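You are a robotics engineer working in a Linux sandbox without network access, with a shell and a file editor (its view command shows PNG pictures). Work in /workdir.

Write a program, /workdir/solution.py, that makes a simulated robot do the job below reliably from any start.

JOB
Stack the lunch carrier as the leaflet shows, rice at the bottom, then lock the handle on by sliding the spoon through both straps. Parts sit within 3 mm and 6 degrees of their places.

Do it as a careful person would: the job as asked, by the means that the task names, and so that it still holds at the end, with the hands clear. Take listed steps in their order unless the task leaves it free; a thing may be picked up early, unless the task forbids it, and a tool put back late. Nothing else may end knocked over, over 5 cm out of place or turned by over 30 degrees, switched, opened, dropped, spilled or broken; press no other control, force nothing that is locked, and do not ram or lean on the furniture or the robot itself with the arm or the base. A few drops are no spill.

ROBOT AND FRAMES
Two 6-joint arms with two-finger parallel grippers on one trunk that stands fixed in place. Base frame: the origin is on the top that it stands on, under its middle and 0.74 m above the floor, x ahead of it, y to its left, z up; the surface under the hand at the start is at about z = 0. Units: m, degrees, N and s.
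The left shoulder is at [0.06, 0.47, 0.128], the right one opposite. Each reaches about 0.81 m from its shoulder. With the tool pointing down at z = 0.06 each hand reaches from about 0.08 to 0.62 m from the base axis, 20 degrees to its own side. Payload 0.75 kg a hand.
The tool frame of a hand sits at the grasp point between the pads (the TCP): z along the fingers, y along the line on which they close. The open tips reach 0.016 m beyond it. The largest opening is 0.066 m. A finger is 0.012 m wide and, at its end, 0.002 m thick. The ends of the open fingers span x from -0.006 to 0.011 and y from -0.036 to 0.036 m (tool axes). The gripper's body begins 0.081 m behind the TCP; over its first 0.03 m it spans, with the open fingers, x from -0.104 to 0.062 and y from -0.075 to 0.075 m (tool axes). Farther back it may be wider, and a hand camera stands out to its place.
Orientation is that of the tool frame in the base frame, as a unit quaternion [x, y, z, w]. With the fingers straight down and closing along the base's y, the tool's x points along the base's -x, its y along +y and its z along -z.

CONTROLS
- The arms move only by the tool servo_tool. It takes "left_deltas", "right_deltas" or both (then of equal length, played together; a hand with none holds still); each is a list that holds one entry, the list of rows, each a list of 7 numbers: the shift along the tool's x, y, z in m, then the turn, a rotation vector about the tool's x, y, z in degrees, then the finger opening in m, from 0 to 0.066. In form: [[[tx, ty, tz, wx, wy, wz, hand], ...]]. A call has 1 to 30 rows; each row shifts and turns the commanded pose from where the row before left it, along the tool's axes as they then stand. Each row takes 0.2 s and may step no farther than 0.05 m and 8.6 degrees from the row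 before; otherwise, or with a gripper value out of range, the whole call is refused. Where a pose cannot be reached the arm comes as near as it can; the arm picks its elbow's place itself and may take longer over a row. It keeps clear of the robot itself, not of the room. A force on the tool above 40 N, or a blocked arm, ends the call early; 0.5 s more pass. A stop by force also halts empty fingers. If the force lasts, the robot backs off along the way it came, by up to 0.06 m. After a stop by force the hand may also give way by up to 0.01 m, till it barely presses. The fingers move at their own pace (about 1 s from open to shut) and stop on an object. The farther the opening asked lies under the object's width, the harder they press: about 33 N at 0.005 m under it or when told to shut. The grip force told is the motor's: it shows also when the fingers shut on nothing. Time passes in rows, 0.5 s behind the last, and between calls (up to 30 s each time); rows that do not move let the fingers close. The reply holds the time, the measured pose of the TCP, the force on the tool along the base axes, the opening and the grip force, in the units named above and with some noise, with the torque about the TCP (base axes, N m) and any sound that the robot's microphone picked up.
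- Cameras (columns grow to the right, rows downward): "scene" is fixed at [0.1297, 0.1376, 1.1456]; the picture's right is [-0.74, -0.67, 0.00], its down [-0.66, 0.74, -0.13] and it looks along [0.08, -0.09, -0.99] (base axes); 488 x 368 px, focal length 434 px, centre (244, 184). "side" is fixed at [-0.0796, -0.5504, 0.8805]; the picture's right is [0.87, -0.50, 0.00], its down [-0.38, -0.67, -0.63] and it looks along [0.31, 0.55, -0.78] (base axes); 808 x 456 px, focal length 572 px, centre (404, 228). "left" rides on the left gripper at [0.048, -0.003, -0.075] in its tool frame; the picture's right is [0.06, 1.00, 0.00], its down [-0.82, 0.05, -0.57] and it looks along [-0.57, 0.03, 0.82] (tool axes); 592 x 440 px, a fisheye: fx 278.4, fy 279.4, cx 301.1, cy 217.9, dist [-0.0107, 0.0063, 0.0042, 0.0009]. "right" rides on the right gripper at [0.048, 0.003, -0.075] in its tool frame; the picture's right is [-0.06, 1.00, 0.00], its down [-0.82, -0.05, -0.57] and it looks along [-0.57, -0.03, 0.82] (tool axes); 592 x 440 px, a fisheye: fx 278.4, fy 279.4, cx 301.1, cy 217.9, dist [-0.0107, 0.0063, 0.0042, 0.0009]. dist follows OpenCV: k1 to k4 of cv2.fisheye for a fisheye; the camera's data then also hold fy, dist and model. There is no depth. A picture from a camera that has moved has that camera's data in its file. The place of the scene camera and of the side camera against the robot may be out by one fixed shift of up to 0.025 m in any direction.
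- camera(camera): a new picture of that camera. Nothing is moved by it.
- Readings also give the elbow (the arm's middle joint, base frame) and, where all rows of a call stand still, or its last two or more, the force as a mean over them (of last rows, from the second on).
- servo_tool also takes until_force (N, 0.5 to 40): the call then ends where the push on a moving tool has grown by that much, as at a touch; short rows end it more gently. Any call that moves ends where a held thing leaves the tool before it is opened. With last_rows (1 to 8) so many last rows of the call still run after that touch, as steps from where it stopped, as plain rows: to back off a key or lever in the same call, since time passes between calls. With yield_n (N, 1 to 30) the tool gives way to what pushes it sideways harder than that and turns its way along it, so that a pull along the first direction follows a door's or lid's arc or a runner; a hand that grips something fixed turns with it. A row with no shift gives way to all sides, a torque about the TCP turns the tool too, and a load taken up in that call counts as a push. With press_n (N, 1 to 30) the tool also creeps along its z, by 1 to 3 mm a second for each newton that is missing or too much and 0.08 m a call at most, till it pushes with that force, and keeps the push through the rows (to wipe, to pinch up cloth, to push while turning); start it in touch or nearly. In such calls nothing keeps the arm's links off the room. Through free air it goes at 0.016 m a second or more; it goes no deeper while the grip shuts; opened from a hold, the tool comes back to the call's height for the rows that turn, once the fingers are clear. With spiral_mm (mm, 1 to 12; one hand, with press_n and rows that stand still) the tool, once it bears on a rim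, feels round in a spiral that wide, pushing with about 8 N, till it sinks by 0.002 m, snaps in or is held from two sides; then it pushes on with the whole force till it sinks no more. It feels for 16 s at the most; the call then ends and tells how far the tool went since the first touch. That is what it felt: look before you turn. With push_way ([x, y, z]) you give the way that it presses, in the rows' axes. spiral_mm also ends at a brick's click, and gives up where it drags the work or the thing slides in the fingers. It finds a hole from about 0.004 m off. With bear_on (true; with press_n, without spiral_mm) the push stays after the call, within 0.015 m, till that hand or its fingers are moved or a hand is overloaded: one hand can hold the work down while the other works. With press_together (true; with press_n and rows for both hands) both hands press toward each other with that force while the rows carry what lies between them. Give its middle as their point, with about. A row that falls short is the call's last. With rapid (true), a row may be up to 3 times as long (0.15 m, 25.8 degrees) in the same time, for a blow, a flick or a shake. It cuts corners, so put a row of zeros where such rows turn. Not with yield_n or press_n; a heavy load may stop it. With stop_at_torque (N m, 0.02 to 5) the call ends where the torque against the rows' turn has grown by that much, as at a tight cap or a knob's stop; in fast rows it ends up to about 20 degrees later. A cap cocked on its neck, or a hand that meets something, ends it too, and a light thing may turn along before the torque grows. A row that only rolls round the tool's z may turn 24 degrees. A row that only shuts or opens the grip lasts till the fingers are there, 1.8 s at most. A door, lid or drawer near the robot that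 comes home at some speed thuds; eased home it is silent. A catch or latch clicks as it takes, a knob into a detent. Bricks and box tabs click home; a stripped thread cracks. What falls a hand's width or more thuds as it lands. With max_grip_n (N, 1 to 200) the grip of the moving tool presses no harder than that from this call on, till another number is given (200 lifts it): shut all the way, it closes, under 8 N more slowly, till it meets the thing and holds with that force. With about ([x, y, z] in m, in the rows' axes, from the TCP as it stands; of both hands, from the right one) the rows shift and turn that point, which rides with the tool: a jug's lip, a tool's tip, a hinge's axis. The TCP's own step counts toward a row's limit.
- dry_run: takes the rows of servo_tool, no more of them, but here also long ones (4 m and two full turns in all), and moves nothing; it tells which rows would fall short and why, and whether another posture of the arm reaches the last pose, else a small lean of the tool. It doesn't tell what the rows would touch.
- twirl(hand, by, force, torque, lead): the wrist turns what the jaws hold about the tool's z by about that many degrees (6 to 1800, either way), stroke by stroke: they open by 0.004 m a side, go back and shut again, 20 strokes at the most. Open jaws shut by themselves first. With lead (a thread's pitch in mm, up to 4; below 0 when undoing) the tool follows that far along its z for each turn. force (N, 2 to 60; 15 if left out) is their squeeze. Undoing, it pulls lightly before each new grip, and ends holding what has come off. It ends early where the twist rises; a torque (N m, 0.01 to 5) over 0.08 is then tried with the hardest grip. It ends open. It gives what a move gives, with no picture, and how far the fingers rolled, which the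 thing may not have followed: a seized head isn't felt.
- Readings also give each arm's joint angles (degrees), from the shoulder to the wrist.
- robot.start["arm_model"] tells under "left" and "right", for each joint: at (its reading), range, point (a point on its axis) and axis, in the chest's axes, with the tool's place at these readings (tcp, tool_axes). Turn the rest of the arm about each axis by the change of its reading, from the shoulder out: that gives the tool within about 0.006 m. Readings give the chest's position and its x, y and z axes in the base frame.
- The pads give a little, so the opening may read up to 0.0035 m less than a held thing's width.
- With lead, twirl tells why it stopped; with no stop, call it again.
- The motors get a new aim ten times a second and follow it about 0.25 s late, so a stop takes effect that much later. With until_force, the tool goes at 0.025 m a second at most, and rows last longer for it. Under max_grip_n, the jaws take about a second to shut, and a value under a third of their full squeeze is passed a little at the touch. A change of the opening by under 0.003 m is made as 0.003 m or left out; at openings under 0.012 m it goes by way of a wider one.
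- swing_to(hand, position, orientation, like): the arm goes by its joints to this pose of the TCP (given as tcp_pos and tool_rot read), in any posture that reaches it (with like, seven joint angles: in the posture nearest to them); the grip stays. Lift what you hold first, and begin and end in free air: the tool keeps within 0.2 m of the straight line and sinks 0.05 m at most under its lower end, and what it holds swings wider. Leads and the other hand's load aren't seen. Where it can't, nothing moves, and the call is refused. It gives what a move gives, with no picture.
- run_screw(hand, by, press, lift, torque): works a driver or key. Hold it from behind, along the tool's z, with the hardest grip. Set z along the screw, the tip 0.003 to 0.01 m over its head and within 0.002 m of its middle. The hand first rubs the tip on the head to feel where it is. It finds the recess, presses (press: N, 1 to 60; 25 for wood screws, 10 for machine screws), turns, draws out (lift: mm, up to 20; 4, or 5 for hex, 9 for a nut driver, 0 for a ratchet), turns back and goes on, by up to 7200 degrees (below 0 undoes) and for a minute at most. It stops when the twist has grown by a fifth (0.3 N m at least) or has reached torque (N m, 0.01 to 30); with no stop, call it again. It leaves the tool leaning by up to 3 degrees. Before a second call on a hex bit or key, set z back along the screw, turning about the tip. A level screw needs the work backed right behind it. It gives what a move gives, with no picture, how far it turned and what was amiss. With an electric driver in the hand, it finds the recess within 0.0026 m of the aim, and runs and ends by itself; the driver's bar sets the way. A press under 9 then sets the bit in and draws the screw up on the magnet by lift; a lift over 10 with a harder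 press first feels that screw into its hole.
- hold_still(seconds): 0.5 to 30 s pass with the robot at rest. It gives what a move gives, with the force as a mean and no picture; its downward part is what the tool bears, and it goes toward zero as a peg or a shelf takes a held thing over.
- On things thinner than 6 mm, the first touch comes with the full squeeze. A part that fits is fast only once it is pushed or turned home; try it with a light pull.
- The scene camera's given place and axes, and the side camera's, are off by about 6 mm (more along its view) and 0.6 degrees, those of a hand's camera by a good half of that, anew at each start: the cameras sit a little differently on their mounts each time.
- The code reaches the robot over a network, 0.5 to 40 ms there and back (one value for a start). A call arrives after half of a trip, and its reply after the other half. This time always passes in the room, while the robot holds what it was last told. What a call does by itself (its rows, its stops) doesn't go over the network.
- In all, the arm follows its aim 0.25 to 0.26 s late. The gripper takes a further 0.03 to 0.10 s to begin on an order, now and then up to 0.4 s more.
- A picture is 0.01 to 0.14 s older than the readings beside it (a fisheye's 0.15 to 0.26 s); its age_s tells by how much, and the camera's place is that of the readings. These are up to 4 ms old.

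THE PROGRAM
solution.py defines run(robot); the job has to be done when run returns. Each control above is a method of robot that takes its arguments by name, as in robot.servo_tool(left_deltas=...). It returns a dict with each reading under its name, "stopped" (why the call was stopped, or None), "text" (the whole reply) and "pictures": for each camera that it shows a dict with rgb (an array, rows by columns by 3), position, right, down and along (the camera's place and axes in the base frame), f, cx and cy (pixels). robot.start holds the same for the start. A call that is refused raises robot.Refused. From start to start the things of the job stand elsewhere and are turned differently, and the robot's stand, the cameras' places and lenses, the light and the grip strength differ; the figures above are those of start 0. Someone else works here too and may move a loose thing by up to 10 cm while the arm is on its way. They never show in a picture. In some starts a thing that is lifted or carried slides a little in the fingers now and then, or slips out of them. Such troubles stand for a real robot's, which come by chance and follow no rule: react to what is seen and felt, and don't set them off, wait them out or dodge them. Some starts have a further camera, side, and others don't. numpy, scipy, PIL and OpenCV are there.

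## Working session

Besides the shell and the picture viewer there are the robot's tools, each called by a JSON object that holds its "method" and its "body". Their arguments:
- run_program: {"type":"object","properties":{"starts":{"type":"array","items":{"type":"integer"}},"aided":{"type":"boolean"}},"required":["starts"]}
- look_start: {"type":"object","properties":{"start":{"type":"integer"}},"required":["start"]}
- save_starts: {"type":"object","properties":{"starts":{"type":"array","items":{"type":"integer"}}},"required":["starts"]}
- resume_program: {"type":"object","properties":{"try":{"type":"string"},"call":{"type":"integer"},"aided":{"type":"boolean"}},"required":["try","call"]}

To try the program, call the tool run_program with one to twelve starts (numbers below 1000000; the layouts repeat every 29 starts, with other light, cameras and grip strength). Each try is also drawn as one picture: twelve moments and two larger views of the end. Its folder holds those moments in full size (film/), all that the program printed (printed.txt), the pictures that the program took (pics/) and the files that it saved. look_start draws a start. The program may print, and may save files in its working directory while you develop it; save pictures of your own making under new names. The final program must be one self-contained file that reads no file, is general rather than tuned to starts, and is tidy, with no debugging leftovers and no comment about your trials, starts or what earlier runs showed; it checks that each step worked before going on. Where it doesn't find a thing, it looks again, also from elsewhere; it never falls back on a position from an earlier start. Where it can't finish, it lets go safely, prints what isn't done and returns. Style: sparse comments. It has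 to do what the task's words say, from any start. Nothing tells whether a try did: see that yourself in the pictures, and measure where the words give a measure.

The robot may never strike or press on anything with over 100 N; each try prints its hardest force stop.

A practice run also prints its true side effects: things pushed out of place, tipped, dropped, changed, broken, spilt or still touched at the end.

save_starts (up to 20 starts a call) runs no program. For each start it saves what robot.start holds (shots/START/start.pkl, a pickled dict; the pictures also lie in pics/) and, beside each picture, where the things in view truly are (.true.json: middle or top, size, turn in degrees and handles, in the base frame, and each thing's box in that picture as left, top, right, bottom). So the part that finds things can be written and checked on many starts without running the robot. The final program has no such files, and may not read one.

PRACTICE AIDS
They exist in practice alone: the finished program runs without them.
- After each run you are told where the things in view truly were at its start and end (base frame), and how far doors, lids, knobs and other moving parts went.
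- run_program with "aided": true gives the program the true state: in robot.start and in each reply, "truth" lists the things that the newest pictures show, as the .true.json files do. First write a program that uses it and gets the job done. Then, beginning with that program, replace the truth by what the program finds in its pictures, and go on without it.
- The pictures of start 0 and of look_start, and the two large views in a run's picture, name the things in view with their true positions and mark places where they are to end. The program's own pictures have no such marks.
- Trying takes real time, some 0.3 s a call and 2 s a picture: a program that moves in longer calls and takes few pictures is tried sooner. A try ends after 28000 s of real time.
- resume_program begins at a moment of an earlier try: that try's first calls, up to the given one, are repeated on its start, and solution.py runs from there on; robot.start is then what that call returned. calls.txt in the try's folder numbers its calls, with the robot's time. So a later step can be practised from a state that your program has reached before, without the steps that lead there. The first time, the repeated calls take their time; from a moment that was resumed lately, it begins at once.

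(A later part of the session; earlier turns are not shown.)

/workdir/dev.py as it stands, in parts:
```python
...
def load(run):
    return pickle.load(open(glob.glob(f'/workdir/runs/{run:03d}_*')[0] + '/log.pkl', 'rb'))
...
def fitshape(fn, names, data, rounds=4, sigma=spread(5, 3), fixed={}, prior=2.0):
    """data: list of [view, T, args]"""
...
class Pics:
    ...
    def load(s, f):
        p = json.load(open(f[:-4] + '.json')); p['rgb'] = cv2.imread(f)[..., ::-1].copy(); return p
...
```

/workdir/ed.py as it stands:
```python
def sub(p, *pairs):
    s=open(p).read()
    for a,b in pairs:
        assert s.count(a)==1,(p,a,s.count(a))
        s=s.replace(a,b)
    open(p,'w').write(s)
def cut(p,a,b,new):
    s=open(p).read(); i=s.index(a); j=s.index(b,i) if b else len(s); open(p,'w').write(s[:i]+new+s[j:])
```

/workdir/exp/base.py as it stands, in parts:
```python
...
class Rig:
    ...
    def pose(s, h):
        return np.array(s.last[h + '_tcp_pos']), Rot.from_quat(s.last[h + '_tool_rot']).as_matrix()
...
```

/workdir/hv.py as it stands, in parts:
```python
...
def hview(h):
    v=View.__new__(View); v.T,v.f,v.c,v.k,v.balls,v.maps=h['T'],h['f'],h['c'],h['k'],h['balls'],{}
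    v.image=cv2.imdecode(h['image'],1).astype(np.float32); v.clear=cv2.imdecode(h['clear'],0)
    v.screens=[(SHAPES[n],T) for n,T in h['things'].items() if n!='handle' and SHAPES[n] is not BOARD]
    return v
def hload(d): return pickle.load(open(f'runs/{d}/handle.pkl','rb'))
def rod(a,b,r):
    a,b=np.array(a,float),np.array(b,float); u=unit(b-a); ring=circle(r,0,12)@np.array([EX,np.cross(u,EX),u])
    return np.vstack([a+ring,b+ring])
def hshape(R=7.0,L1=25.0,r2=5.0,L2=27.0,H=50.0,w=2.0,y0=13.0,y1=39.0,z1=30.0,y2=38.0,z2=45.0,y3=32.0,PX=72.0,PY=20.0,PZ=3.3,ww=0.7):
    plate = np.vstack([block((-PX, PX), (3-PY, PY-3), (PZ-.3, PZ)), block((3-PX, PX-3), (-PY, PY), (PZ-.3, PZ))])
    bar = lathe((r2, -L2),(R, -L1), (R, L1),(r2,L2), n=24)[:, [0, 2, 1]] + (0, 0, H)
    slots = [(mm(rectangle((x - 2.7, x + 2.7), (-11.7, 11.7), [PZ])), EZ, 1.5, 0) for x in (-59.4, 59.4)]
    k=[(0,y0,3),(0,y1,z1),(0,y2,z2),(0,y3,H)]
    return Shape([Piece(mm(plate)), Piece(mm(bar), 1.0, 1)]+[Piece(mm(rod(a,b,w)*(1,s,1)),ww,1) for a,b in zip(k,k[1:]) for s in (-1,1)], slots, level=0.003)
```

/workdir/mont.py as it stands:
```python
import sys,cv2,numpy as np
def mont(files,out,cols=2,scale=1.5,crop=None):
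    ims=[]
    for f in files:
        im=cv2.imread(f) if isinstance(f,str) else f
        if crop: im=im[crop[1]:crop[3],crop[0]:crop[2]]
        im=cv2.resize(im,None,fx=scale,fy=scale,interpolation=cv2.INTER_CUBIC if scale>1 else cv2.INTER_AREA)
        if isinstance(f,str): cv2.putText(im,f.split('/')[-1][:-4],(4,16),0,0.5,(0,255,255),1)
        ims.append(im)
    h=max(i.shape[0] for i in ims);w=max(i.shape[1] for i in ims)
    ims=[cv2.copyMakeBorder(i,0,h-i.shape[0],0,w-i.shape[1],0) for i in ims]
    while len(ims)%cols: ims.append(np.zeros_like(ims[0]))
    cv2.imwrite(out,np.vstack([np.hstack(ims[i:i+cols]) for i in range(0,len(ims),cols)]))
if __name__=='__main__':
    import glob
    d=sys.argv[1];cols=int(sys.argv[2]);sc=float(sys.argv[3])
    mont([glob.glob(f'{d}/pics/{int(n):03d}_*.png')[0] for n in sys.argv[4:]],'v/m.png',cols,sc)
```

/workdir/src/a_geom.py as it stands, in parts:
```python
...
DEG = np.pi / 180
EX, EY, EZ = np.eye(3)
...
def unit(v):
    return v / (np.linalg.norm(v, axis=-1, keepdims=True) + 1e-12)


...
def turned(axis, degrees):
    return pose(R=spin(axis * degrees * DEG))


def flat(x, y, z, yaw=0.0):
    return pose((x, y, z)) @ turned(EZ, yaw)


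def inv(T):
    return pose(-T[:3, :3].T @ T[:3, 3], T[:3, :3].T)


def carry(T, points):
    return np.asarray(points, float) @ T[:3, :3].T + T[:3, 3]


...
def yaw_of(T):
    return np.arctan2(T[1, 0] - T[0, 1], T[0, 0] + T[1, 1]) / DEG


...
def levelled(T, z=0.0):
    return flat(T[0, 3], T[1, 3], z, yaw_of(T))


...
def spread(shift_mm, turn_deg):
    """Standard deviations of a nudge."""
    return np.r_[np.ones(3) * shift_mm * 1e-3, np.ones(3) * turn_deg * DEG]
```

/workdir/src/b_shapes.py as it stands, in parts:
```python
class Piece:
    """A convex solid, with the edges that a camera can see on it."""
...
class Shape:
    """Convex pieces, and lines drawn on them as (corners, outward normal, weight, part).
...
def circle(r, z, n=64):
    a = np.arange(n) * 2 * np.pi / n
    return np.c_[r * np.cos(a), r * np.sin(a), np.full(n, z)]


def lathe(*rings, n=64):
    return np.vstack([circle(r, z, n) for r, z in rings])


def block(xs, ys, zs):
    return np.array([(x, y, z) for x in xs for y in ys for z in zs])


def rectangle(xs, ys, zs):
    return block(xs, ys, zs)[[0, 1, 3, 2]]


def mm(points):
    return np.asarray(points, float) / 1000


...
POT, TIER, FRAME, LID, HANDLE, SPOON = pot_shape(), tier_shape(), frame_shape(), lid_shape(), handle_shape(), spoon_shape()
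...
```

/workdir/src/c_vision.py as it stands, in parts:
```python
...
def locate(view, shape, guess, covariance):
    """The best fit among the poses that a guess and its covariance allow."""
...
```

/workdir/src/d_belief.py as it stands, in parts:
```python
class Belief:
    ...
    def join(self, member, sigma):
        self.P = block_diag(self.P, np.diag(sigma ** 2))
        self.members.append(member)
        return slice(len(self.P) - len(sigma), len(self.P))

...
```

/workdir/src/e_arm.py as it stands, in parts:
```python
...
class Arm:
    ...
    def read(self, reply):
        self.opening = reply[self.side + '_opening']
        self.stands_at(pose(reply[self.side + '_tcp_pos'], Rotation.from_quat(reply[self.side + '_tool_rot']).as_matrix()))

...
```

View /workdir/v/m.png

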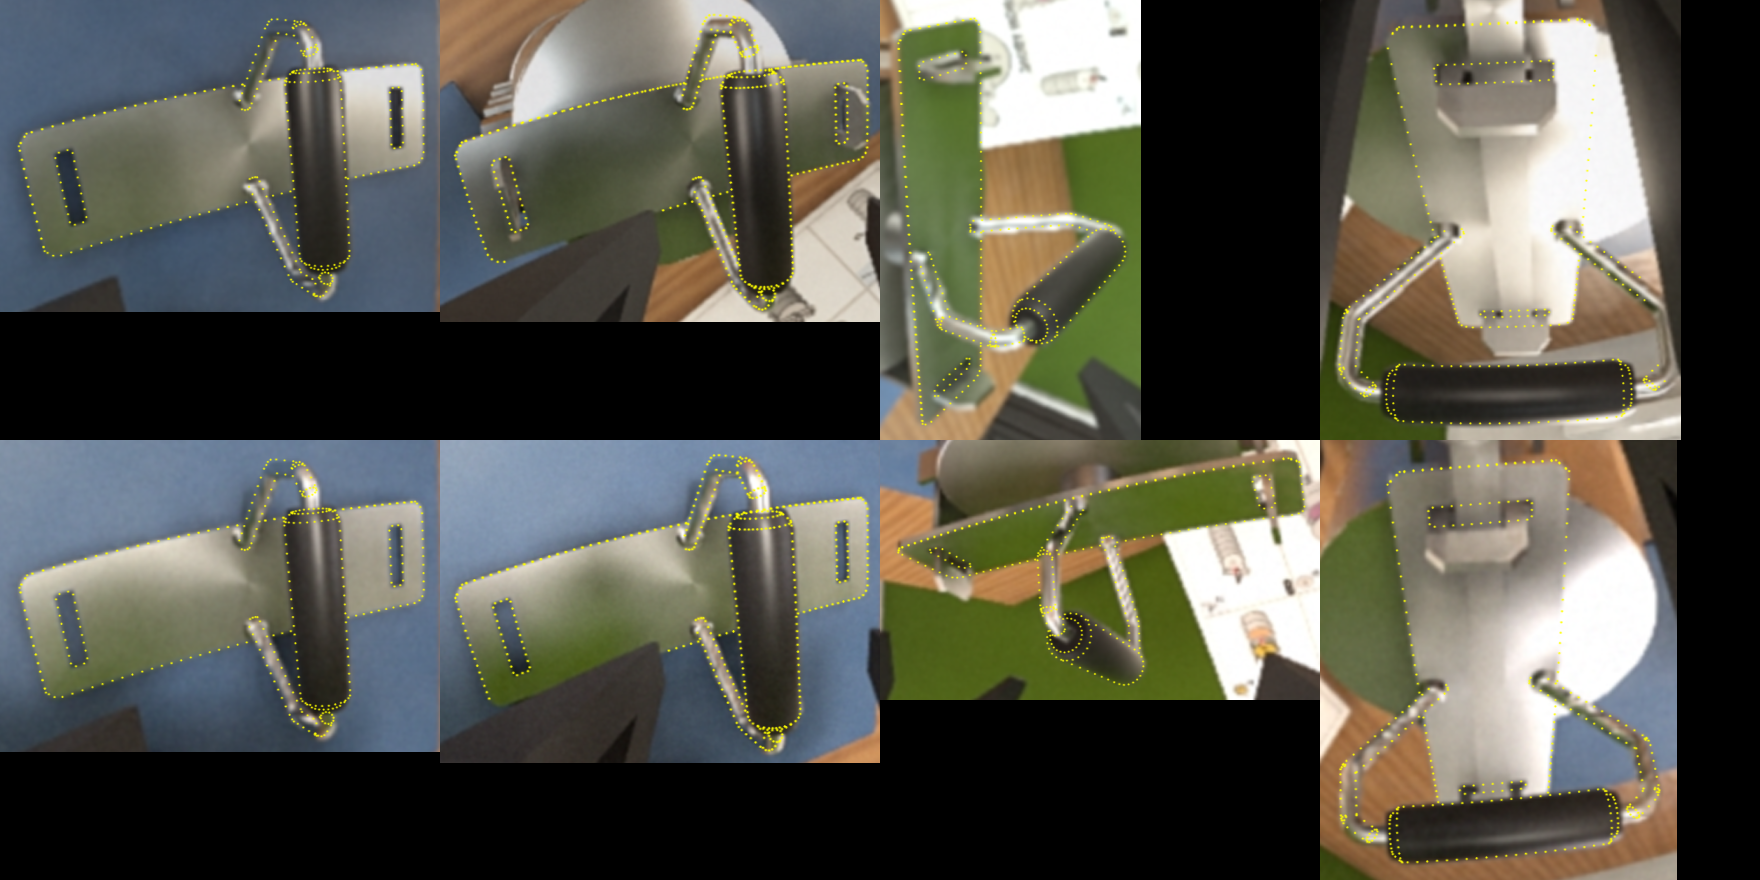

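```bash
cd /workdir && export OMP_NUM_THREADS=1 OPENBLAS_NUM_THREADS=1 && python - <<'E'
from ed import *
sub('hv.py',("    return Shape([Piece(mm(plate)), Piece(mm(bar), 1.0, 1)]+[Piece(mm(rod(a,b,w)*(1,s,1)),ww,1) for a,b in zip(k,k[1:]) for s in (-1,1)], slots, level=0.003)",
"""    ps=[Piece(mm(bar), 1.0, 1)]+[Piece(mm(rod(a,b,w)*(1,s,1)),ww,1) for a,b in zip(k,k[1:]) for s in (-1,1)]
    for p in ps: p.sharp[:]=False
    return Shape([Piece(mm(plate))]+ps, slots, level=0.003)"""),
("u=unit(b-a); ring=circle(r,0,12)@np.array([EX,np.cross(u,EX),u])","ring=lathe((.6*r,-.8*r),(r,0),(.6*r,.8*r),(.01,r),(.01,-r),n=8)"),
("w=2.0,y0=13.0,y1=39.0,z1=30.0,y2=38.0,z2=45.0,y3=32.0","w=2.5,y0=15.0,y1=39.0,z1=28.0,y2=36.0,z2=47.0,y3=29.0"))
E
cat > t34.py <<'E'
from hv import *
rng=np.random.default_rng(0); data=[]
for d in range(21,27):
    H=[h for h in hload(f'018_start{d}') if h['n']>30]
    for i in rng.permutation(len(H))[:22]: data.append([hview(H[i]),H[i]['fit'],()])
names='R L1 r2 L2 H w y0 y1 z1 y2 z2 PY'.split()
p=fitshape(hshape,names,data,5,spread(1.5,2))
E
time python t34.py
```

```text
hshape share 0.566 R=7.28±0.01 L1=24.54±0.06 r2=5.87±0.04 L2=27.95±0.04 H=50.29±0.04 w=2.18±0.01 y0=13.94±0.09 y1=38.12±0.06 z1=29.12±0.10 y2=37.98±0.06 z2=47.15±0.10 PY=20.09±0.02
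real	2m25.260s
user	2m10.528s
sys	0m14.698s
```

```bash
cd /workdir && export OMP_NUM_THREADS=1 OPENBLAS_NUM_THREADS=1 && cat > t35.py <<'E'
from hv import *
import re
P=dict(R=7.2,L1=24.6,r2=5.8,L2=28,H=50.2,w=2.2,y0=14,y1=38.2,z1=29,y2=38,z2=47)
MODELS={'old':HANDLE,'new':hshape(**P),'nowire':hshape(**P,ww=0)}
for d in sys.argv[1:]:
    L=open(f'runs/{d}/log.txt').read()
    ns={int(x) for m in re.finditer(r'\n\S[^\n]*\n  l#(\d+) handle[^\n]*\n  r#(\d+) handle[^\n]*\n\[\d+ \d+s\] REL handle',L) for x in m.groups()}
    for h in hload(d):
        if h['n'] not in ns: continue
        v=hview(h); F=levelled(h['things']['frame'],h['things']['frame'][2,3]); E=inv(F)@h['fit']; turn=180*round(yaw_of(E)/180)
        u,w=h['truth'],h['frame']; ty=carry(inv(flat(*w['centre'][:2],0,yaw_of(F))),u['centre'])[1]
        s=f"{d[-2:]} {h['side'][0]}{h['n']} true {u['tilt']*np.sign(ty):+.0f}"
        for name,S in MODELS.items():
            G=F@flat(0,0,.229,turn); f=locate(v,S,G,np.diag(spread(1,3)**2)); r=(inv(F)@f.T)[1,2]/DEG
            fs=[locate(v,S,F@pose((0,.0007*k,.229-.0004*abs(k)))@turned(EX,-3.8*k)@turned(EZ,turn),np.diag(spread(.8,.5)**2)) for k in (-1,0,1)]
            s+=f" | {name} {r:+.1f} s{f.share:.2f} H "+' '.join(f'{100*g.value:.0f}' for g in fs)
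        print(s,flush=True)
E
(python t35.py 018_start2{1,2,3,4} > /tmp/a.txt & python t35.py 018_start2{5,6} > /tmp/b.txt; wait); cat /tmp/a.txt /tmp/b.txt
```

```text
21 l431 true -0 | old -0.1 s0.46 H 44 41 22 | new +0.4 s0.47 H 44 43 23 | nowire +0.5 s0.50 H 46 45 23
21 r432 true -0 | old -0.2 s0.59 H 50 57 47 | new +0.4 s0.63 H 51 61 49 | nowire +0.4 s0.68 H 53 66 55
21 l494 true -0 | old +0.7 s0.47 H 44 46 34 | new +0.4 s0.50 H 44 49 34 | nowire +0.5 s0.52 H 47 50 38
21 r495 true -0 | old +0.6 s0.54 H 45 52 42 | new +0.6 s0.59 H 42 57 43 | nowire +0.6 s0.61 H 45 60 46
22 l353 true +3 | old +2.8 s0.67 H 27 58 64 | new +2.8 s0.66 H 28 57 64 | nowire +2.8 s0.70 H 29 61 69
22 r354 true +3 | old +3.3 s0.54 H 35 46 54 | new +2.9 s0.59 H 37 49 58 | nowire +2.9 s0.62 H 39 52 61
22 l383 true +0 | old -0.4 s0.66 H 53 65 60 | new -0.5 s0.67 H 55 66 57 | nowire -0.4 s0.70 H 55 68 63
22 r384 true +0 | old -0.1 s0.50 H 43 50 43 | new -0.6 s0.56 H 46 55 44 | nowire -0.5 s0.61 H 50 60 46
22 l455 true +4 | old +6.6 s0.58 H 17 45 38 | new +3.3 s0.57 H 22 46 39 | nowire +3.3 s0.60 H 23 48 41
22 r456 true +4 | old +3.3 s0.58 H 40 48 57 | new +3.3 s0.58 H 36 45 57 | nowire +3.3 s0.64 H 41 51 63
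22 l482 true -0 | old -0.4 s0.60 H 45 58 54 | new -0.5 s0.62 H 48 61 51 | nowire -0.4 s0.63 H 47 61 56
22 r483 true -0 | old +0.2 s0.49 H 41 49 33 | new -0.4 s0.55 H 43 54 43 | nowire -0.4 s0.57 H 46 56 45
23 l371 true -0 | old -0.8 s0.56 H 46 55 49 | new -0.3 s0.59 H 46 57 49 | nowire -0.4 s0.62 H 49 61 51
23 r372 true -0 | old +0.1 s0.53 H 43 52 47 | new -0.6 s0.59 H 47 59 47 | nowire -0.7 s0.61 H 50 61 49
23 l436 true -3 | old -4.1 s0.49 H 48 39 36 | new -3.9 s0.51 H 51 40 37 | nowire -3.8 s0.54 H 54 41 39
23 r437 true -3 | old -3.7 s0.51 H 50 42 32 | new -3.9 s0.55 H 55 40 28 | nowire -3.8 s0.57 H 56 42 30
23 l467 true -0 | old +2.5 s0.50 H 32 43 48 | new +2.8 s0.48 H 33 44 46 | nowire +3.1 s0.51 H 34 46 48
23 r468 true -0 | old +0.3 s0.44 H 37 43 35 | new -0.2 s0.53 H 42 52 36 | nowire -0.1 s0.56 H 43 54 38
24 l338 true -4 | old -4.1 s0.53 H 52 47 40 | new -3.9 s0.55 H 55 47 38 | nowire -3.8 s0.59 H 59 49 42
24 r339 true -4 | old -3.6 s0.47 H 47 41 33 | new -4.2 s0.53 H 52 42 32 | nowire -4.2 s0.54 H 53 43 34
24 l365 true -4 | old -2.7 s0.51 H 44 43 32 | new -2.8 s0.48 H 45 38 28 | nowire -5.2 s0.54 H 51 43 32
24 r366 true -4 | old -4.4 s0.62 H 61 48 39 | new -3.6 s0.62 H 61 48 38 | nowire -3.8 s0.67 H 66 52 43
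24 l396 true -0 | old -0.1 s0.66 H 49 66 50 | new -0.1 s0.66 H 51 65 51 | nowire +0.0 s0.71 H 52 69 52
24 r397 true -0 | old +0.5 s0.52 H 34 51 46 | new -0.2 s0.57 H 40 56 44 | nowire -0.0 s0.61 H 44 60 48
24 l463 true +4 | old +3.7 s0.54 H 37 40 53 | new +3.6 s0.55 H 18 39 54 | nowire +3.8 s0.56 H 39 42 56
24 r464 true +4 | old +3.7 s0.55 H 31 41 54 | new +3.7 s0.56 H 30 39 55 | nowire +3.8 s0.60 H 32 42 59
24 l488 true +4 | old +3.8 s0.49 H 24 34 48 | new +3.7 s0.49 H 25 38 48 | nowire +3.9 s0.52 H 26 37 51
24 r489 true +4 | old +3.4 s0.56 H 20 46 55 | new +4.5 s0.59 H 34 46 57 | nowire +4.3 s0.62 H 23 50 60
24 l519 true -4 | old -3.8 s0.40 H 39 31 33 | new -3.8 s0.43 H 42 33 33 | nowire -3.7 s0.45 H 43 32 34
24 r520 true -4 | old -3.3 s0.46 H 44 38 29 | new -3.8 s0.51 H 48 39 29 | nowire -3.7 s0.53 H 51 40 30
25 l472 true +0 | old +0.3 s0.57 H 50 56 43 | new +0.0 s0.57 H 47 56 41 | nowire +0.1 s0.61 H 50 60 46
25 r473 true +0 | old -0.5 s0.56 H 52 56 45 | new +0.1 s0.61 H 52 60 48 | nowire +0.1 s0.64 H 54 64 51
25 l559 true +0 | old +0.3 s0.63 H 56 62 48 | new +0.2 s0.64 H 56 64 50 | nowire +0.2 s0.67 H 59 66 50
25 r560 true +0 | old -0.1 s0.52 H 46 52 39 | new +0.2 s0.55 H 41 54 40 | nowire +0.0 s0.57 H 44 57 41
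26 l425 true +3 | old +5.5 s0.54 H 28 43 46 | new +5.9 s0.55 H 29 48 52 | nowire +6.0 s0.58 H 31 50 54
26 r426 true +3 | old +2.8 s0.62 H 31 54 59 | new +2.3 s0.65 H 29 58 61 | nowire +2.4 s0.70 H 34 63 67
26 l489 true +1 | old +0.5 s0.56 H 40 54 52 | new +0.8 s0.57 H 38 55 45 | nowire +1.0 s0.62 H 42 60 53
26 r490 true +1 | old +0.4 s0.55 H 29 52 49 | new -0.2 s0.61 H 37 59 48 | nowire -0.1 s0.66 H 38 64 52
26 l642 true -0 | old -1.1 s0.53 H 44 51 46 | new -1.0 s0.53 H 43 50 45 | nowire -0.9 s0.57 H 47 55 48
26 r643 true -0 | old +0.2 s0.48 H 39 47 42 | new -0.8 s0.54 H 44 52 39 | nowire -0.6 s0.58 H 46 57 44
26 l773 true +3 | old +2.8 s0.63 H 25 55 62 | new +3.1 s0.66 H 26 57 65 | nowire +3.0 s0.70 H 27 60 69
26 r774 true +3 | old +2.6 s0.61 H 47 56 59 | new +3.1 s0.60 H 40 53 59 | nowire +3.0 s0.66 H 48 59 65
```

```bash
cd /workdir && sed -n '/^\[515 /,$p' runs/018_start24/log.txt | cut -c1-110; python -c "
from mont import mont
mont([f'runs/018_start21/fit_{n}.jpg' for n in (330,334)]+['runs/018_start21/fit_370.jpg','runs/018_start26/fit_378.jpg'],'v/m.png',2,0.55)"; ls runs/018_start21/pics | sed -n '1,3p'; sed -n '/^\[355 /,/^\[390 /p' runs/018_start21/log.txt | cut -c1-110
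```

```text
[515 835s] REL handle est [-0.2,0.1,260.6] y-0.1 t0.2 true [-1.8,-0.8,260.0] y0 t0 frame t0 err[-4.0,1.0]
[516 837s] centred 4 [  0.    0.3 229. ] 0.91
  l#519 handle s0.40 e211 u2 d2.1/1.8
  r#520 handle s0.38 e304 u9 d1.4/1.2
[520 840s] REL handle est [-1.0,1.6,257.9] y0.7 t0.8 true [-1.5,-1.7,258.0] y1 t4 frame t0 err[-4.0,1.0]
  l#522 frame s0.43 e278 u1 d0.2/0.2
  l#522 handle s0.39 e211 u2 d0.6/0.2
  l#522 spoon s0.31 e180 u10 d1.4/0.2
[522 844s] REL spoon est [-22.4,-1.1,232.9] y0.5 t0.5 true [-22.5,-0.8,231.0] y1 t3 frame t0 err[-4.0,1.0]
[524 851s] end real 1310 cpu 198
000_left.json
000_left.png
000_right.json
[355 632s] TROUBLE the carrier is not where it was
  r#359 handle s0.57 e320 u1 d0.3/0.5
  l#361 frame s0.48 e381 u2 d1.1/0.4
  l#361 lid s0.68 e89 u1 d0.5/0.3
  l#363 frame s0.59 e185 u2 d2.2/0.3
  l#363 lid s0.58 e126 u4 d0.8/0.8
  r#367 handle s0.55 e320 u0 d0.1/0.2
  l#367 frame s0.55 e182 u1 d0.7/0.1
  l#367 lid s0.61 e126 u1 d0.4/0.3
  l#367 handle s0.53 e231 u1 d0.4/0.4
  r#367 frame s0.16 e167 u1 d0.5/0.1
  r#367 lid s0.35 e114 u0 d0.3/0.1
[367 648s] REL handle est [-0.3,0.9,282.9] y0.1 t0.2 true [-0.9,-0.4,283.0] y0 t0 frame t0 err[-2.0,-2.0]
  r#370 handle s0.60 e306 u1 d3.7/3.9 JUMP
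  l#370 frame s0.39 e182 u1 d0.5/0.1
  l#370 lid s0.56 e126 u1 d0.3/0.2
  l#370 handle s0.54 e234 u2 d0.6/0.3
  r#370 frame s0.30 e182 u2 d0.5/0.2
  r#370 lid s0.40 e121 u0 d0.3/0.1
[370 650s] REL handle est [-0.8,2.3,272.0] y0.0 t4.4 true [-1.3,0.6,273.0] y0 t4 frame t0 err[-2.0,-2.0]
[370 650s] TROUBLE the handle is caught on its way in
  r#375 handle s0.68 e324 u1 d0.5/0.4
  r#380 handle s0.76 e307 u0 d1.7/0.4
  l#382 frame s0.48 e312 u2 d1.4/0.2
  l#382 lid s0.58 e76 u1 d0.7/0.1
[389 681s] search handle [0.65,0.65,0.45]
  r#389 handle s0.83 e171 u0 d1.0/0.6
  r#389 handle s0.77 e219 u1 d1.0/0.3
  r#389 handle s0.82 e209 u1 d0.3/0.4
[390 689s] take handle right q [ 36.  20. 100.  36.  47.  19.]
```

View /workdir/v/m.png

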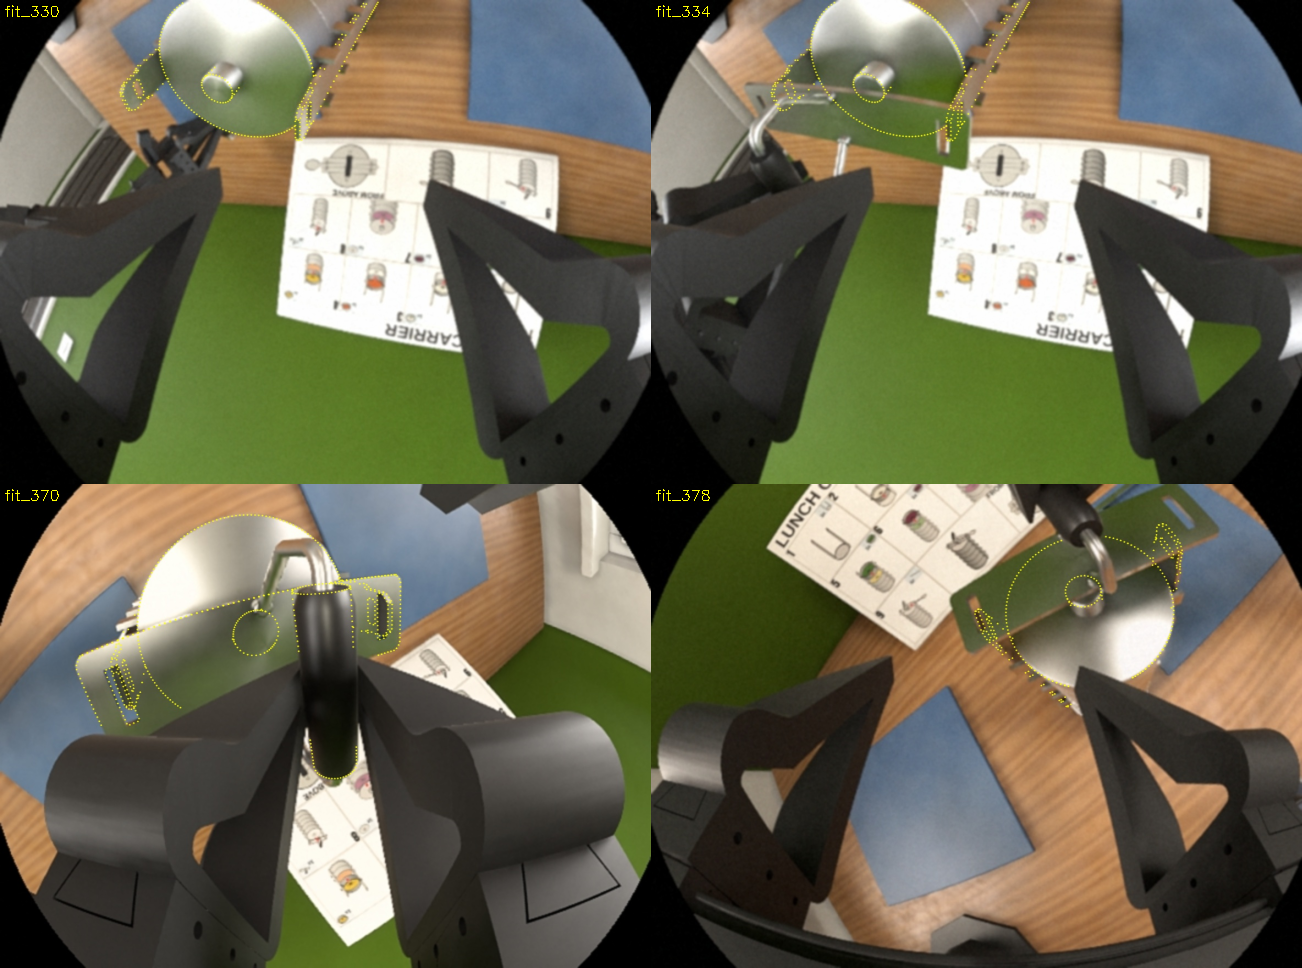

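```bash
cd /workdir && export OMP_NUM_THREADS=1 OPENBLAS_NUM_THREADS=1 && cat > t36.py <<'E'
from hv import *
def h2(z0=3.0,rho=3.5,L=28.0,PZ=3.3,R=7.2):
    plate = np.vstack([block((-72, 72), (-17, 17), (z0, PZ)), block((-69, 69), (-20, 20), (z0, PZ))])
    bar=lathe(*[(R-rho+rho*np.cos(a*DEG), s*(L-rho+rho*np.sin(a*DEG))) for a in (0,30,60,90) for s in (-1,1)],n=24)[:,[0,2,1]]+(0,0,50.2)
    slots = [(mm(rectangle((x - 2.7, x + 2.7), (-11.7, 11.7), [PZ])), EZ, 1.5, 0) for x in (-59.4, 59.4)]
    return Shape([Piece(mm(plate)), Piece(mm(bar), 1.0, 1)], slots, level=0.003)
MODELS={'old':HANDLE,'thin':h2(),'thick':h2(0),'thick.3':h2(.3),'rho2.5':h2(0,2.5),'rho4.5':h2(0,4.5)}
R={}
for d in sys.argv[1:]:
    for h in hload(d)[::2]:
        u,w=h['truth'],h['frame']
        if u['centre'][2]<.2: continue
        v=hview(h); F=levelled(h['things']['frame'],h['things']['frame'][2,3]); E=inv(F)@h['fit']; turn=180*round(yaw_of(E)/180)
        tp=carry(inv(flat(*w['centre'][:2],0,yaw_of(F))),u['centre'])
        if h['held'] and u['tilt']>0: continue
        tr={0:0,1:0,2:2,3:3,4:3.8}.get(u['tilt'],4)*np.sign(tp[1])
        G=F@(levelled(E,E[2,3]) if h['held'] else flat(0,0,.229,turn))
        for name,S in MODELS.items():
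            f=locate(v,S,G,np.diag(spread(1,3)**2)); T=inv(F)@f.T
            if f.extent>100: R.setdefault((h['side'],h['held'],name),[]).append((T[1,2]/DEG-tr,f.share,*((carry(T,(0,0,.029))-tp)*1000*np.sign(F[1,0])**np.array([1,1,0]))))
pickle.dump(R,open(f'/tmp/r{sys.argv[1][-2:]}.pkl','wb'))
E
(python t36.py 018_start2{1,2,3,5} & python t36.py 018_start2{4,6}; wait); python - <<'E'
import pickle,numpy as np
A,B=[pickle.load(open(f'/tmp/r{k}.pkl','rb')) for k in (21,24)]
for k in sorted(A):
    a=np.array(A[k]+B.get(k,[])); print(k,len(a),'roll rms %.2f >1.5: %d share %.2f min %.2f'%(np.sqrt((a[:,0]**2).mean()),(abs(a[:,0])>1.5).sum(),a[:,1].mean(),a[:,1].min()),a[:,2:].mean(0).round(1),a[:,2:].std(0).round(1))
E
```

```text
('left', False, 'old') 90 roll rms 1.13 >1.5: 9 share 0.57 min 0.40 [ 0.1  0.5 -0.3] [0.3 1.1 0.2]
('left', False, 'rho2.5') 91 roll rms 0.36 >1.5: 0 share 0.60 min 0.44 [ 0.3 -0.1 -0.5] [0.5 0.5 0.2]
('left', False, 'rho4.5') 91 roll rms 0.36 >1.5: 0 share 0.60 min 0.44 [ 0.4  0.  -0.4] [0.4 0.5 0.2]
('left', False, 'thick') 91 roll rms 0.35 >1.5: 0 share 0.60 min 0.44 [ 0.3 -0.  -0.5] [0.4 0.5 0.2]
('left', False, 'thick.3') 91 roll rms 0.32 >1.5: 0 share 0.60 min 0.44 [ 0.3  0.2 -0.4] [0.5 0.5 0.2]
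('left', False, 'thin') 90 roll rms 0.79 >1.5: 4 share 0.59 min 0.41 [ 0.3  0.  -0.5] [0.5 0.9 0.2]
('left', True, 'old') 42 roll rms 0.89 >1.5: 1 share 0.58 min 0.47 [ 0.2 -0.3 -0.5] [0.6 0.8 0.5]
('left', True, 'rho2.5') 42 roll rms 0.37 >1.5: 0 share 0.59 min 0.48 [ 0.2 -0.3 -0.5] [0.7 0.8 0.4]
('left', True, 'rho4.5') 42 roll rms 0.41 >1.5: 0 share 0.59 min 0.47 [ 0.2 -0.2 -0.5] [0.7 0.8 0.4]
('left', True, 'thick') 42 roll rms 0.38 >1.5: 0 share 0.59 min 0.48 [ 0.2 -0.2 -0.5] [0.7 0.9 0.4]
('left', True, 'thick.3') 42 roll rms 0.35 >1.5: 0 share 0.59 min 0.48 [ 0.2  0.  -0.4] [0.7 0.9 0.4]
('left', True, 'thin') 42 roll rms 0.75 >1.5: 1 share 0.60 min 0.49 [ 0.2 -0.2 -0.4] [0.7 0.9 0.4]
('right', False, 'old') 40 roll rms 0.41 >1.5: 0 share 0.54 min 0.47 [ 0.4  0.1 -0.1] [0.5 1.  0.3]
('right', False, 'rho2.5') 41 roll rms 0.35 >1.5: 0 share 0.55 min 0.49 [ 0.5 -0.1 -0.3] [0.5 0.9 0.3]
('right', False, 'rho4.5') 41 roll rms 0.61 >1.5: 0 share 0.55 min 0.48 [ 0.5 -0.2 -0.2] [0.5 0.9 0.3]
('right', False, 'thick') 41 roll rms 0.45 >1.5: 0 share 0.55 min 0.48 [ 0.5 -0.1 -0.2] [0.5 0.9 0.3]
('right', False, 'thick.3') 41 roll rms 0.45 >1.5: 0 share 0.56 min 0.49 [ 0.5 -0.1 -0.2] [0.5 1.  0.4]
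('right', False, 'thin') 40 roll rms 0.40 >1.5: 0 share 0.58 min 0.50 [ 0.4 -0.  -0.1] [0.5 1.  0.3]
('right', True, 'old') 19 roll rms 0.60 >1.5: 0 share 0.48 min 0.42 [ 0.5  0.1 -0.2] [0.5 0.8 0.3]
('right', True, 'rho2.5') 19 roll rms 0.32 >1.5: 0 share 0.47 min 0.40 [ 0.5  0.1 -0.2] [0.5 0.6 0.3]
('right', True, 'rho4.5') 19 roll rms 0.97 >1.5: 1 share 0.45 min 0.38 [ 0.4 -0.2 -0. ] [0.5 0.6 0.4]
('right', True, 'thick') 19 roll rms 0.78 >1.5: 1 share 0.46 min 0.39 [ 0.4 -0.1 -0.1] [0.4 0.7 0.3]
('right', True, 'thick.3') 19 roll rms 0.75 >1.5: 1 share 0.47 min 0.40 [ 0.4 -0.1 -0.1] [0.4 0.7 0.3]
('right', True, 'thin') 19 roll rms 0.73 >1.5: 1 share 0.52 min 0.44 [ 0.4 -0.1 -0.1] [0.4 0.7 0.3]
```

```bash
cd /workdir && wc -l src/*.py exp/*.py && cat src/a_geom.py src/b_shapes.py
```

```text
  108 src/a_geom.py
  157 src/b_shapes.py
  255 src/c_vision.py
   59 src/d_belief.py
  244 src/e_arm.py
  189 src/f_world.py
  101 src/g_finder.py
   90 src/h_scout.py
  137 src/i_handler.py
  362 src/j_job.py
   55 exp/base.py
   36 exp/cam.py
   26 exp/e1.py
   44 exp/e2.py
   20 exp/e3.py
   22 exp/e4.py
   14 exp/hyst.py
   53 exp/log.py
   15 exp/probe_near.py
   16 exp/rec.py
    5 exp/s1.py
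 2008 total
from contextlib import contextmanager
from functools import cached_property
from itertools import combinations

import cv2
import numpy as np
from scipy.linalg import block_diag, eigh
from scipy.optimize import linear_sum_assignment
from scipy.sparse.csgraph import dijkstra
from scipy.spatial import ConvexHull
from scipy.spatial.transform import Rotation

DEG = np.pi / 180
EX, EY, EZ = np.eye(3)


def note(*a):
    pass


def unit(v):
    return v / (np.linalg.norm(v, axis=-1, keepdims=True) + 1e-12)


def spin(v):
    return Rotation.from_rotvec(v).as_matrix()


def rotvec(R):
    return Rotation.from_matrix(R).as_rotvec()


def pose(p=(0, 0, 0), R=None):
    T = np.eye(4)
    T[:3, 3] = p
    if R is not None:
        T[:3, :3] = R
    return T


def turned(axis, degrees):
    return pose(R=spin(axis * degrees * DEG))


def flat(x, y, z, yaw=0.0):
    return pose((x, y, z)) @ turned(EZ, yaw)


def inv(T):
    return pose(-T[:3, :3].T @ T[:3, 3], T[:3, :3].T)


def carry(T, points):
    return np.asarray(points, float) @ T[:3, :3].T + T[:3, 3]


def raised(T, height):
    return pose(EZ * height) @ T


def backed(T, distance):
    return T @ pose(-EZ * distance)


def nudged(T, d):
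    """T shifted by d[:3] and turned about its own origin by d[3:], both in the outer axes."""
    return pose(T[:3, 3] + d[:3], spin(d[3:]) @ T[:3, :3])


def gap(T, base):
    """The nudge that takes base to T."""
    return np.r_[T[:3, 3] - base[:3, 3], rotvec(T[:3, :3] @ base[:3, :3].T)]


def lever(arm):
    """Turns a nudge about one point into the same nudge about a point that lies arm away."""
    L = np.eye(6)
    L[:3, 3:] = np.cross(arm, np.eye(3))
    return L


def yaw_of(T):
    return np.arctan2(T[1, 0] - T[0, 1], T[0, 0] + T[1, 1]) / DEG


def tilt_of(T):
    return np.arccos(np.clip(T[2, 2], -1, 1)) / DEG


def levelled(T, z=0.0):
    return flat(T[0, 3], T[1, 3], z, yaw_of(T))


def wrap(degrees, period=360.0):
    return (degrees + period / 2) % period - period / 2


def heading(degrees):
    return np.array([np.cos(degrees * DEG), np.sin(degrees * DEG), 0.0])


def bearing(v):
    return np.arctan2(v[1], v[0]) / DEG


def spread(shift_mm, turn_deg):
    """Standard deviations of a nudge."""
    return np.r_[np.ones(3) * shift_mm * 1e-3, np.ones(3) * turn_deg * DEG]


class Piece:
    """A convex solid, with the edges that a camera can see on it."""

    def __init__(self, points, weight=1.0, part=0):
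        self.points, self.weight, self.part = np.asarray(points, float), weight, part
        hull = ConvexHull(self.points)
        self.planes = np.unique(hull.equations.round(6), axis=0)
        ends, faces = [], []
        for i, (corners, others) in enumerate(zip(hull.simplices, hull.neighbors)):
            for k, j in enumerate(others):
                if j > i and hull.equations[i, :3] @ hull.equations[j, :3] < 0.99999:
                    ends.append(self.points[np.delete(corners, k)])
                    faces.append(hull.equations[[i, j]])
        self.ends, self.faces = np.array(ends), np.array(faces)
        self.sharp = (self.faces[:, 0, :3] * self.faces[:, 1, :3]).sum(1) < 0.8

    def edges(self, eye):
        front = self.faces[..., :3] @ eye + self.faces[..., 3] > 0
        return self.ends[(front[:, 0] != front[:, 1]) | (front[:, 0] & self.sharp)]

    def hides(self, points, eye, grow):
        here = points @ self.planes[:, :3].T + self.planes[:, 3] - grow
        rate = self.planes[:, :3] @ eye + self.planes[:, 3] - grow - here
        t = -here / np.where(np.abs(rate) < 1e-12, 1e-12, rate)
        enter = np.where(rate <= -1e-12, t, 0).max(1).clip(0)
        leave = np.where(rate > -1e-12, t, 1).min(1).clip(None, 1)
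        return enter < leave

    def distance(self, points):
        return (points @ self.planes[:, :3].T + self.planes[:, 3]).max(-1)


class Shape:
    """Convex pieces, and lines drawn on them as (corners, outward normal, weight, part).

    level is the height of the outline that is searched for from above, period its symmetry in degrees.
    """

    def __init__(self, pieces, marks=(), level=0.0, period=180):
        self.pieces, self.marks = pieces, marks
        self.level, self.period = level, period
        self.parts = 1 + max(p.part for p in pieces)
        points = np.vstack([p.points for p in pieces])
        self.middle = (points.min(0) + points.max(0)) / 2
        self.radius = np.linalg.norm(points - self.middle, axis=1).max()

    @cached_property
    def balls(self):
        """Small balls (x, y, z, radius) strewn evenly over the edges."""
        ends = np.vstack([p.ends for p in self.pieces])
        points = np.linspace(ends[:, 0], ends[:, 1], 12).reshape(-1, 3)
        away, chosen = np.linalg.norm(points - self.middle, axis=1) + 1, []
        while away.max() > 0.016:
            chosen.append(points[away.argmax()])
            away = np.minimum(away, np.linalg.norm(points - chosen[-1], axis=1))
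        return np.c_[chosen, np.full(len(chosen), 0.003)]

    def outline(self, eye, step):
        """Rows of (point, tangent, weight, part) on the edges seen from eye, about step radians apart."""
        groups = [(p.edges(eye), p.weight, p.part, p) for p in self.pieces if p.weight > 0]
        groups += [(np.stack([c, np.roll(c, -1, 0)], 1), w, part, None) for c, n, w, part in self.marks if (eye - c[0]) @ n > 0]
        rows = [np.zeros((0, 8))]
        for ends, weight, part, own in groups:
            span = ends[:, 1] - ends[:, 0]
            seen = np.linalg.norm(unit(ends[:, 1] - eye) - unit(ends[:, 0] - eye), axis=1) / step
            count = np.ceil(seen).astype(int)
            k = np.repeat(np.arange(len(ends)), count)
            along = (np.arange(len(k)) - np.repeat(np.cumsum(count) - count, count) + 0.5) / count[k]
            points = ends[k, 0] + span[k] * along[:, None]
            free = np.ones(len(k), bool)
            for other in self.pieces:
                if other is not own:
                    free &= ~other.hides(points, eye, 1e-4 if own else -2e-4)
            rows.append(np.c_[points, unit(span[k]), weight * seen[k] / count[k], np.full(len(k), part)][free])
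        return np.vstack(rows)

    def hides(self, points, eye, grow):
        return np.any([p.hides(points, eye, grow) for p in self.pieces], axis=0)

    def distance(self, points):
        return np.min([p.distance(points) for p in self.pieces], axis=0)


def circle(r, z, n=64):
    a = np.arange(n) * 2 * np.pi / n
    return np.c_[r * np.cos(a), r * np.sin(a), np.full(n, z)]


def lathe(*rings, n=64):
    return np.vstack([circle(r, z, n) for r, z in rings])


def block(xs, ys, zs):
    return np.array([(x, y, z) for x in xs for y in ys for z in zs])


def rectangle(xs, ys, zs):
    return block(xs, ys, zs)[[0, 1, 3, 2]]


def mm(points):
    return np.asarray(points, float) / 1000


def pot_shape():
    return Shape([Piece(mm(lathe((54, 5.5), (54, 45)))), Piece(mm(lathe((49, 0), (50.5, 5.5))), 0.3)],
                 [(mm(circle(51.5, 45)), EZ, 1.0, 0)], level=0.045, period=0)


def tier_shape():
    pot = pot_shape()
    lug = np.vstack([block((50, 64.2), (14.5, 17.7), (29.5, 40)), block((50, 64.2), [17.7], [26])])
    lugs = [Piece(mm(lug * (sx, sy, 1)), 2.0, 1) for sx in (-1, 1) for sy in (-1, 1)]
    return Shape(pot.pieces + lugs, pot.marks, level=0.045)


def frame_shape():
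    pieces, marks = [Piece(mm(lathe((55.5, 0), (55.5, 8.5))))], [(mm(circle(50.5, 8.5)), EZ, 0.5, 0)]
    for part, side in ((1, -1), (2, 1)):
        xs = (side * 58.1, side * 60.5)
        tongue = np.vstack([block(xs, (-11, 11), (229, 243)), block(xs, (-7, 7), [248])])
        pieces += [Piece(mm(block(xs, (-13, 13), (0, 229))), 1.0, part), Piece(mm(tongue), 1.5, part)]
        for x, out in zip(xs, (-side, side)):
            marks.append((mm(rectangle([x], (-6.6, 6.6), (231.3, 237.5))), out * EX, 1.5, part))
    return Shape(pieces, marks, level=0.008)


def lid_shape():
    cover, knob = lathe((55.2, 5.7), (55.2, 6.1), (12, 9)), lathe((10.2, 9), (10.7, 22), n=32)
    return Shape([Piece(mm(cover)), Piece(mm(knob), 1.0, 1)], level=0.006, period=0)


def handle_shape():
    plate = np.vstack([block((-72, 72), (-17, 17), (3, 3.3)), block((-69, 69), (-20, 20), (3, 3.3))])
    bar = lathe((7, -27.4), (7, 27.4), n=24)[:, [0, 2, 1]] + (0, 0, 50)
    slots = [(mm(rectangle((x - 2.7, x + 2.7), (-11.7, 11.7), [3.3])), EZ, 1.5, 0) for x in (-59.4, 59.4)]
    return Shape([Piece(mm(plate)), Piece(mm(bar), 1.0, 1)], slots, level=0.003)


def spoon_shape():
    stem = block((-85, 62), (-5.1, 5.1), (2.7, 3))
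    tip = np.vstack([block((-95.2, -85), (-5.1, 5.1), (2.7, 3)), block([-100.8], (-2.2, 2.2), (2.7, 3))])
    bowl = lathe((0.5, -4), (1, 3.2), n=32) * (21.5, 14.2, 1) + (78.3, 0, 0)
    return Shape([Piece(mm(stem)), Piece(mm(bowl), 1.5, 1), Piece(mm(tip), 3.0, 2)], level=0.003, period=360)


def finger_shape(opening):
    wedge = np.vstack([block((-0.7, 9), (0, 2), [15]), [(18.8, 7.1, -38.4), (19.9, 24.8, -38), (-25.4, 6.9, -54), (-20, 24, -54)]])
    root = np.vstack([block([26.5], (6.7, 25.6), [-44.5]), block([29], (6.7, 25.6), [-56]), block((-27, 23), (7, 25.6), (-50, -76))])
    return Shape([Piece(mm(part * (1, side, 1)) + side * EY * opening / 2, weight)
                  for side in (-1, 1) for part, weight in ((wedge, 1.0), (root, 0.0))])


POT, TIER, FRAME, LID, HANDLE, SPOON = pot_shape(), tier_shape(), frame_shape(), lid_shape(), handle_shape(), spoon_shape()
BOARD = Shape([Piece(mm(block((-155, 155), (-135, 135), (0, 8))))], level=0.008)
```

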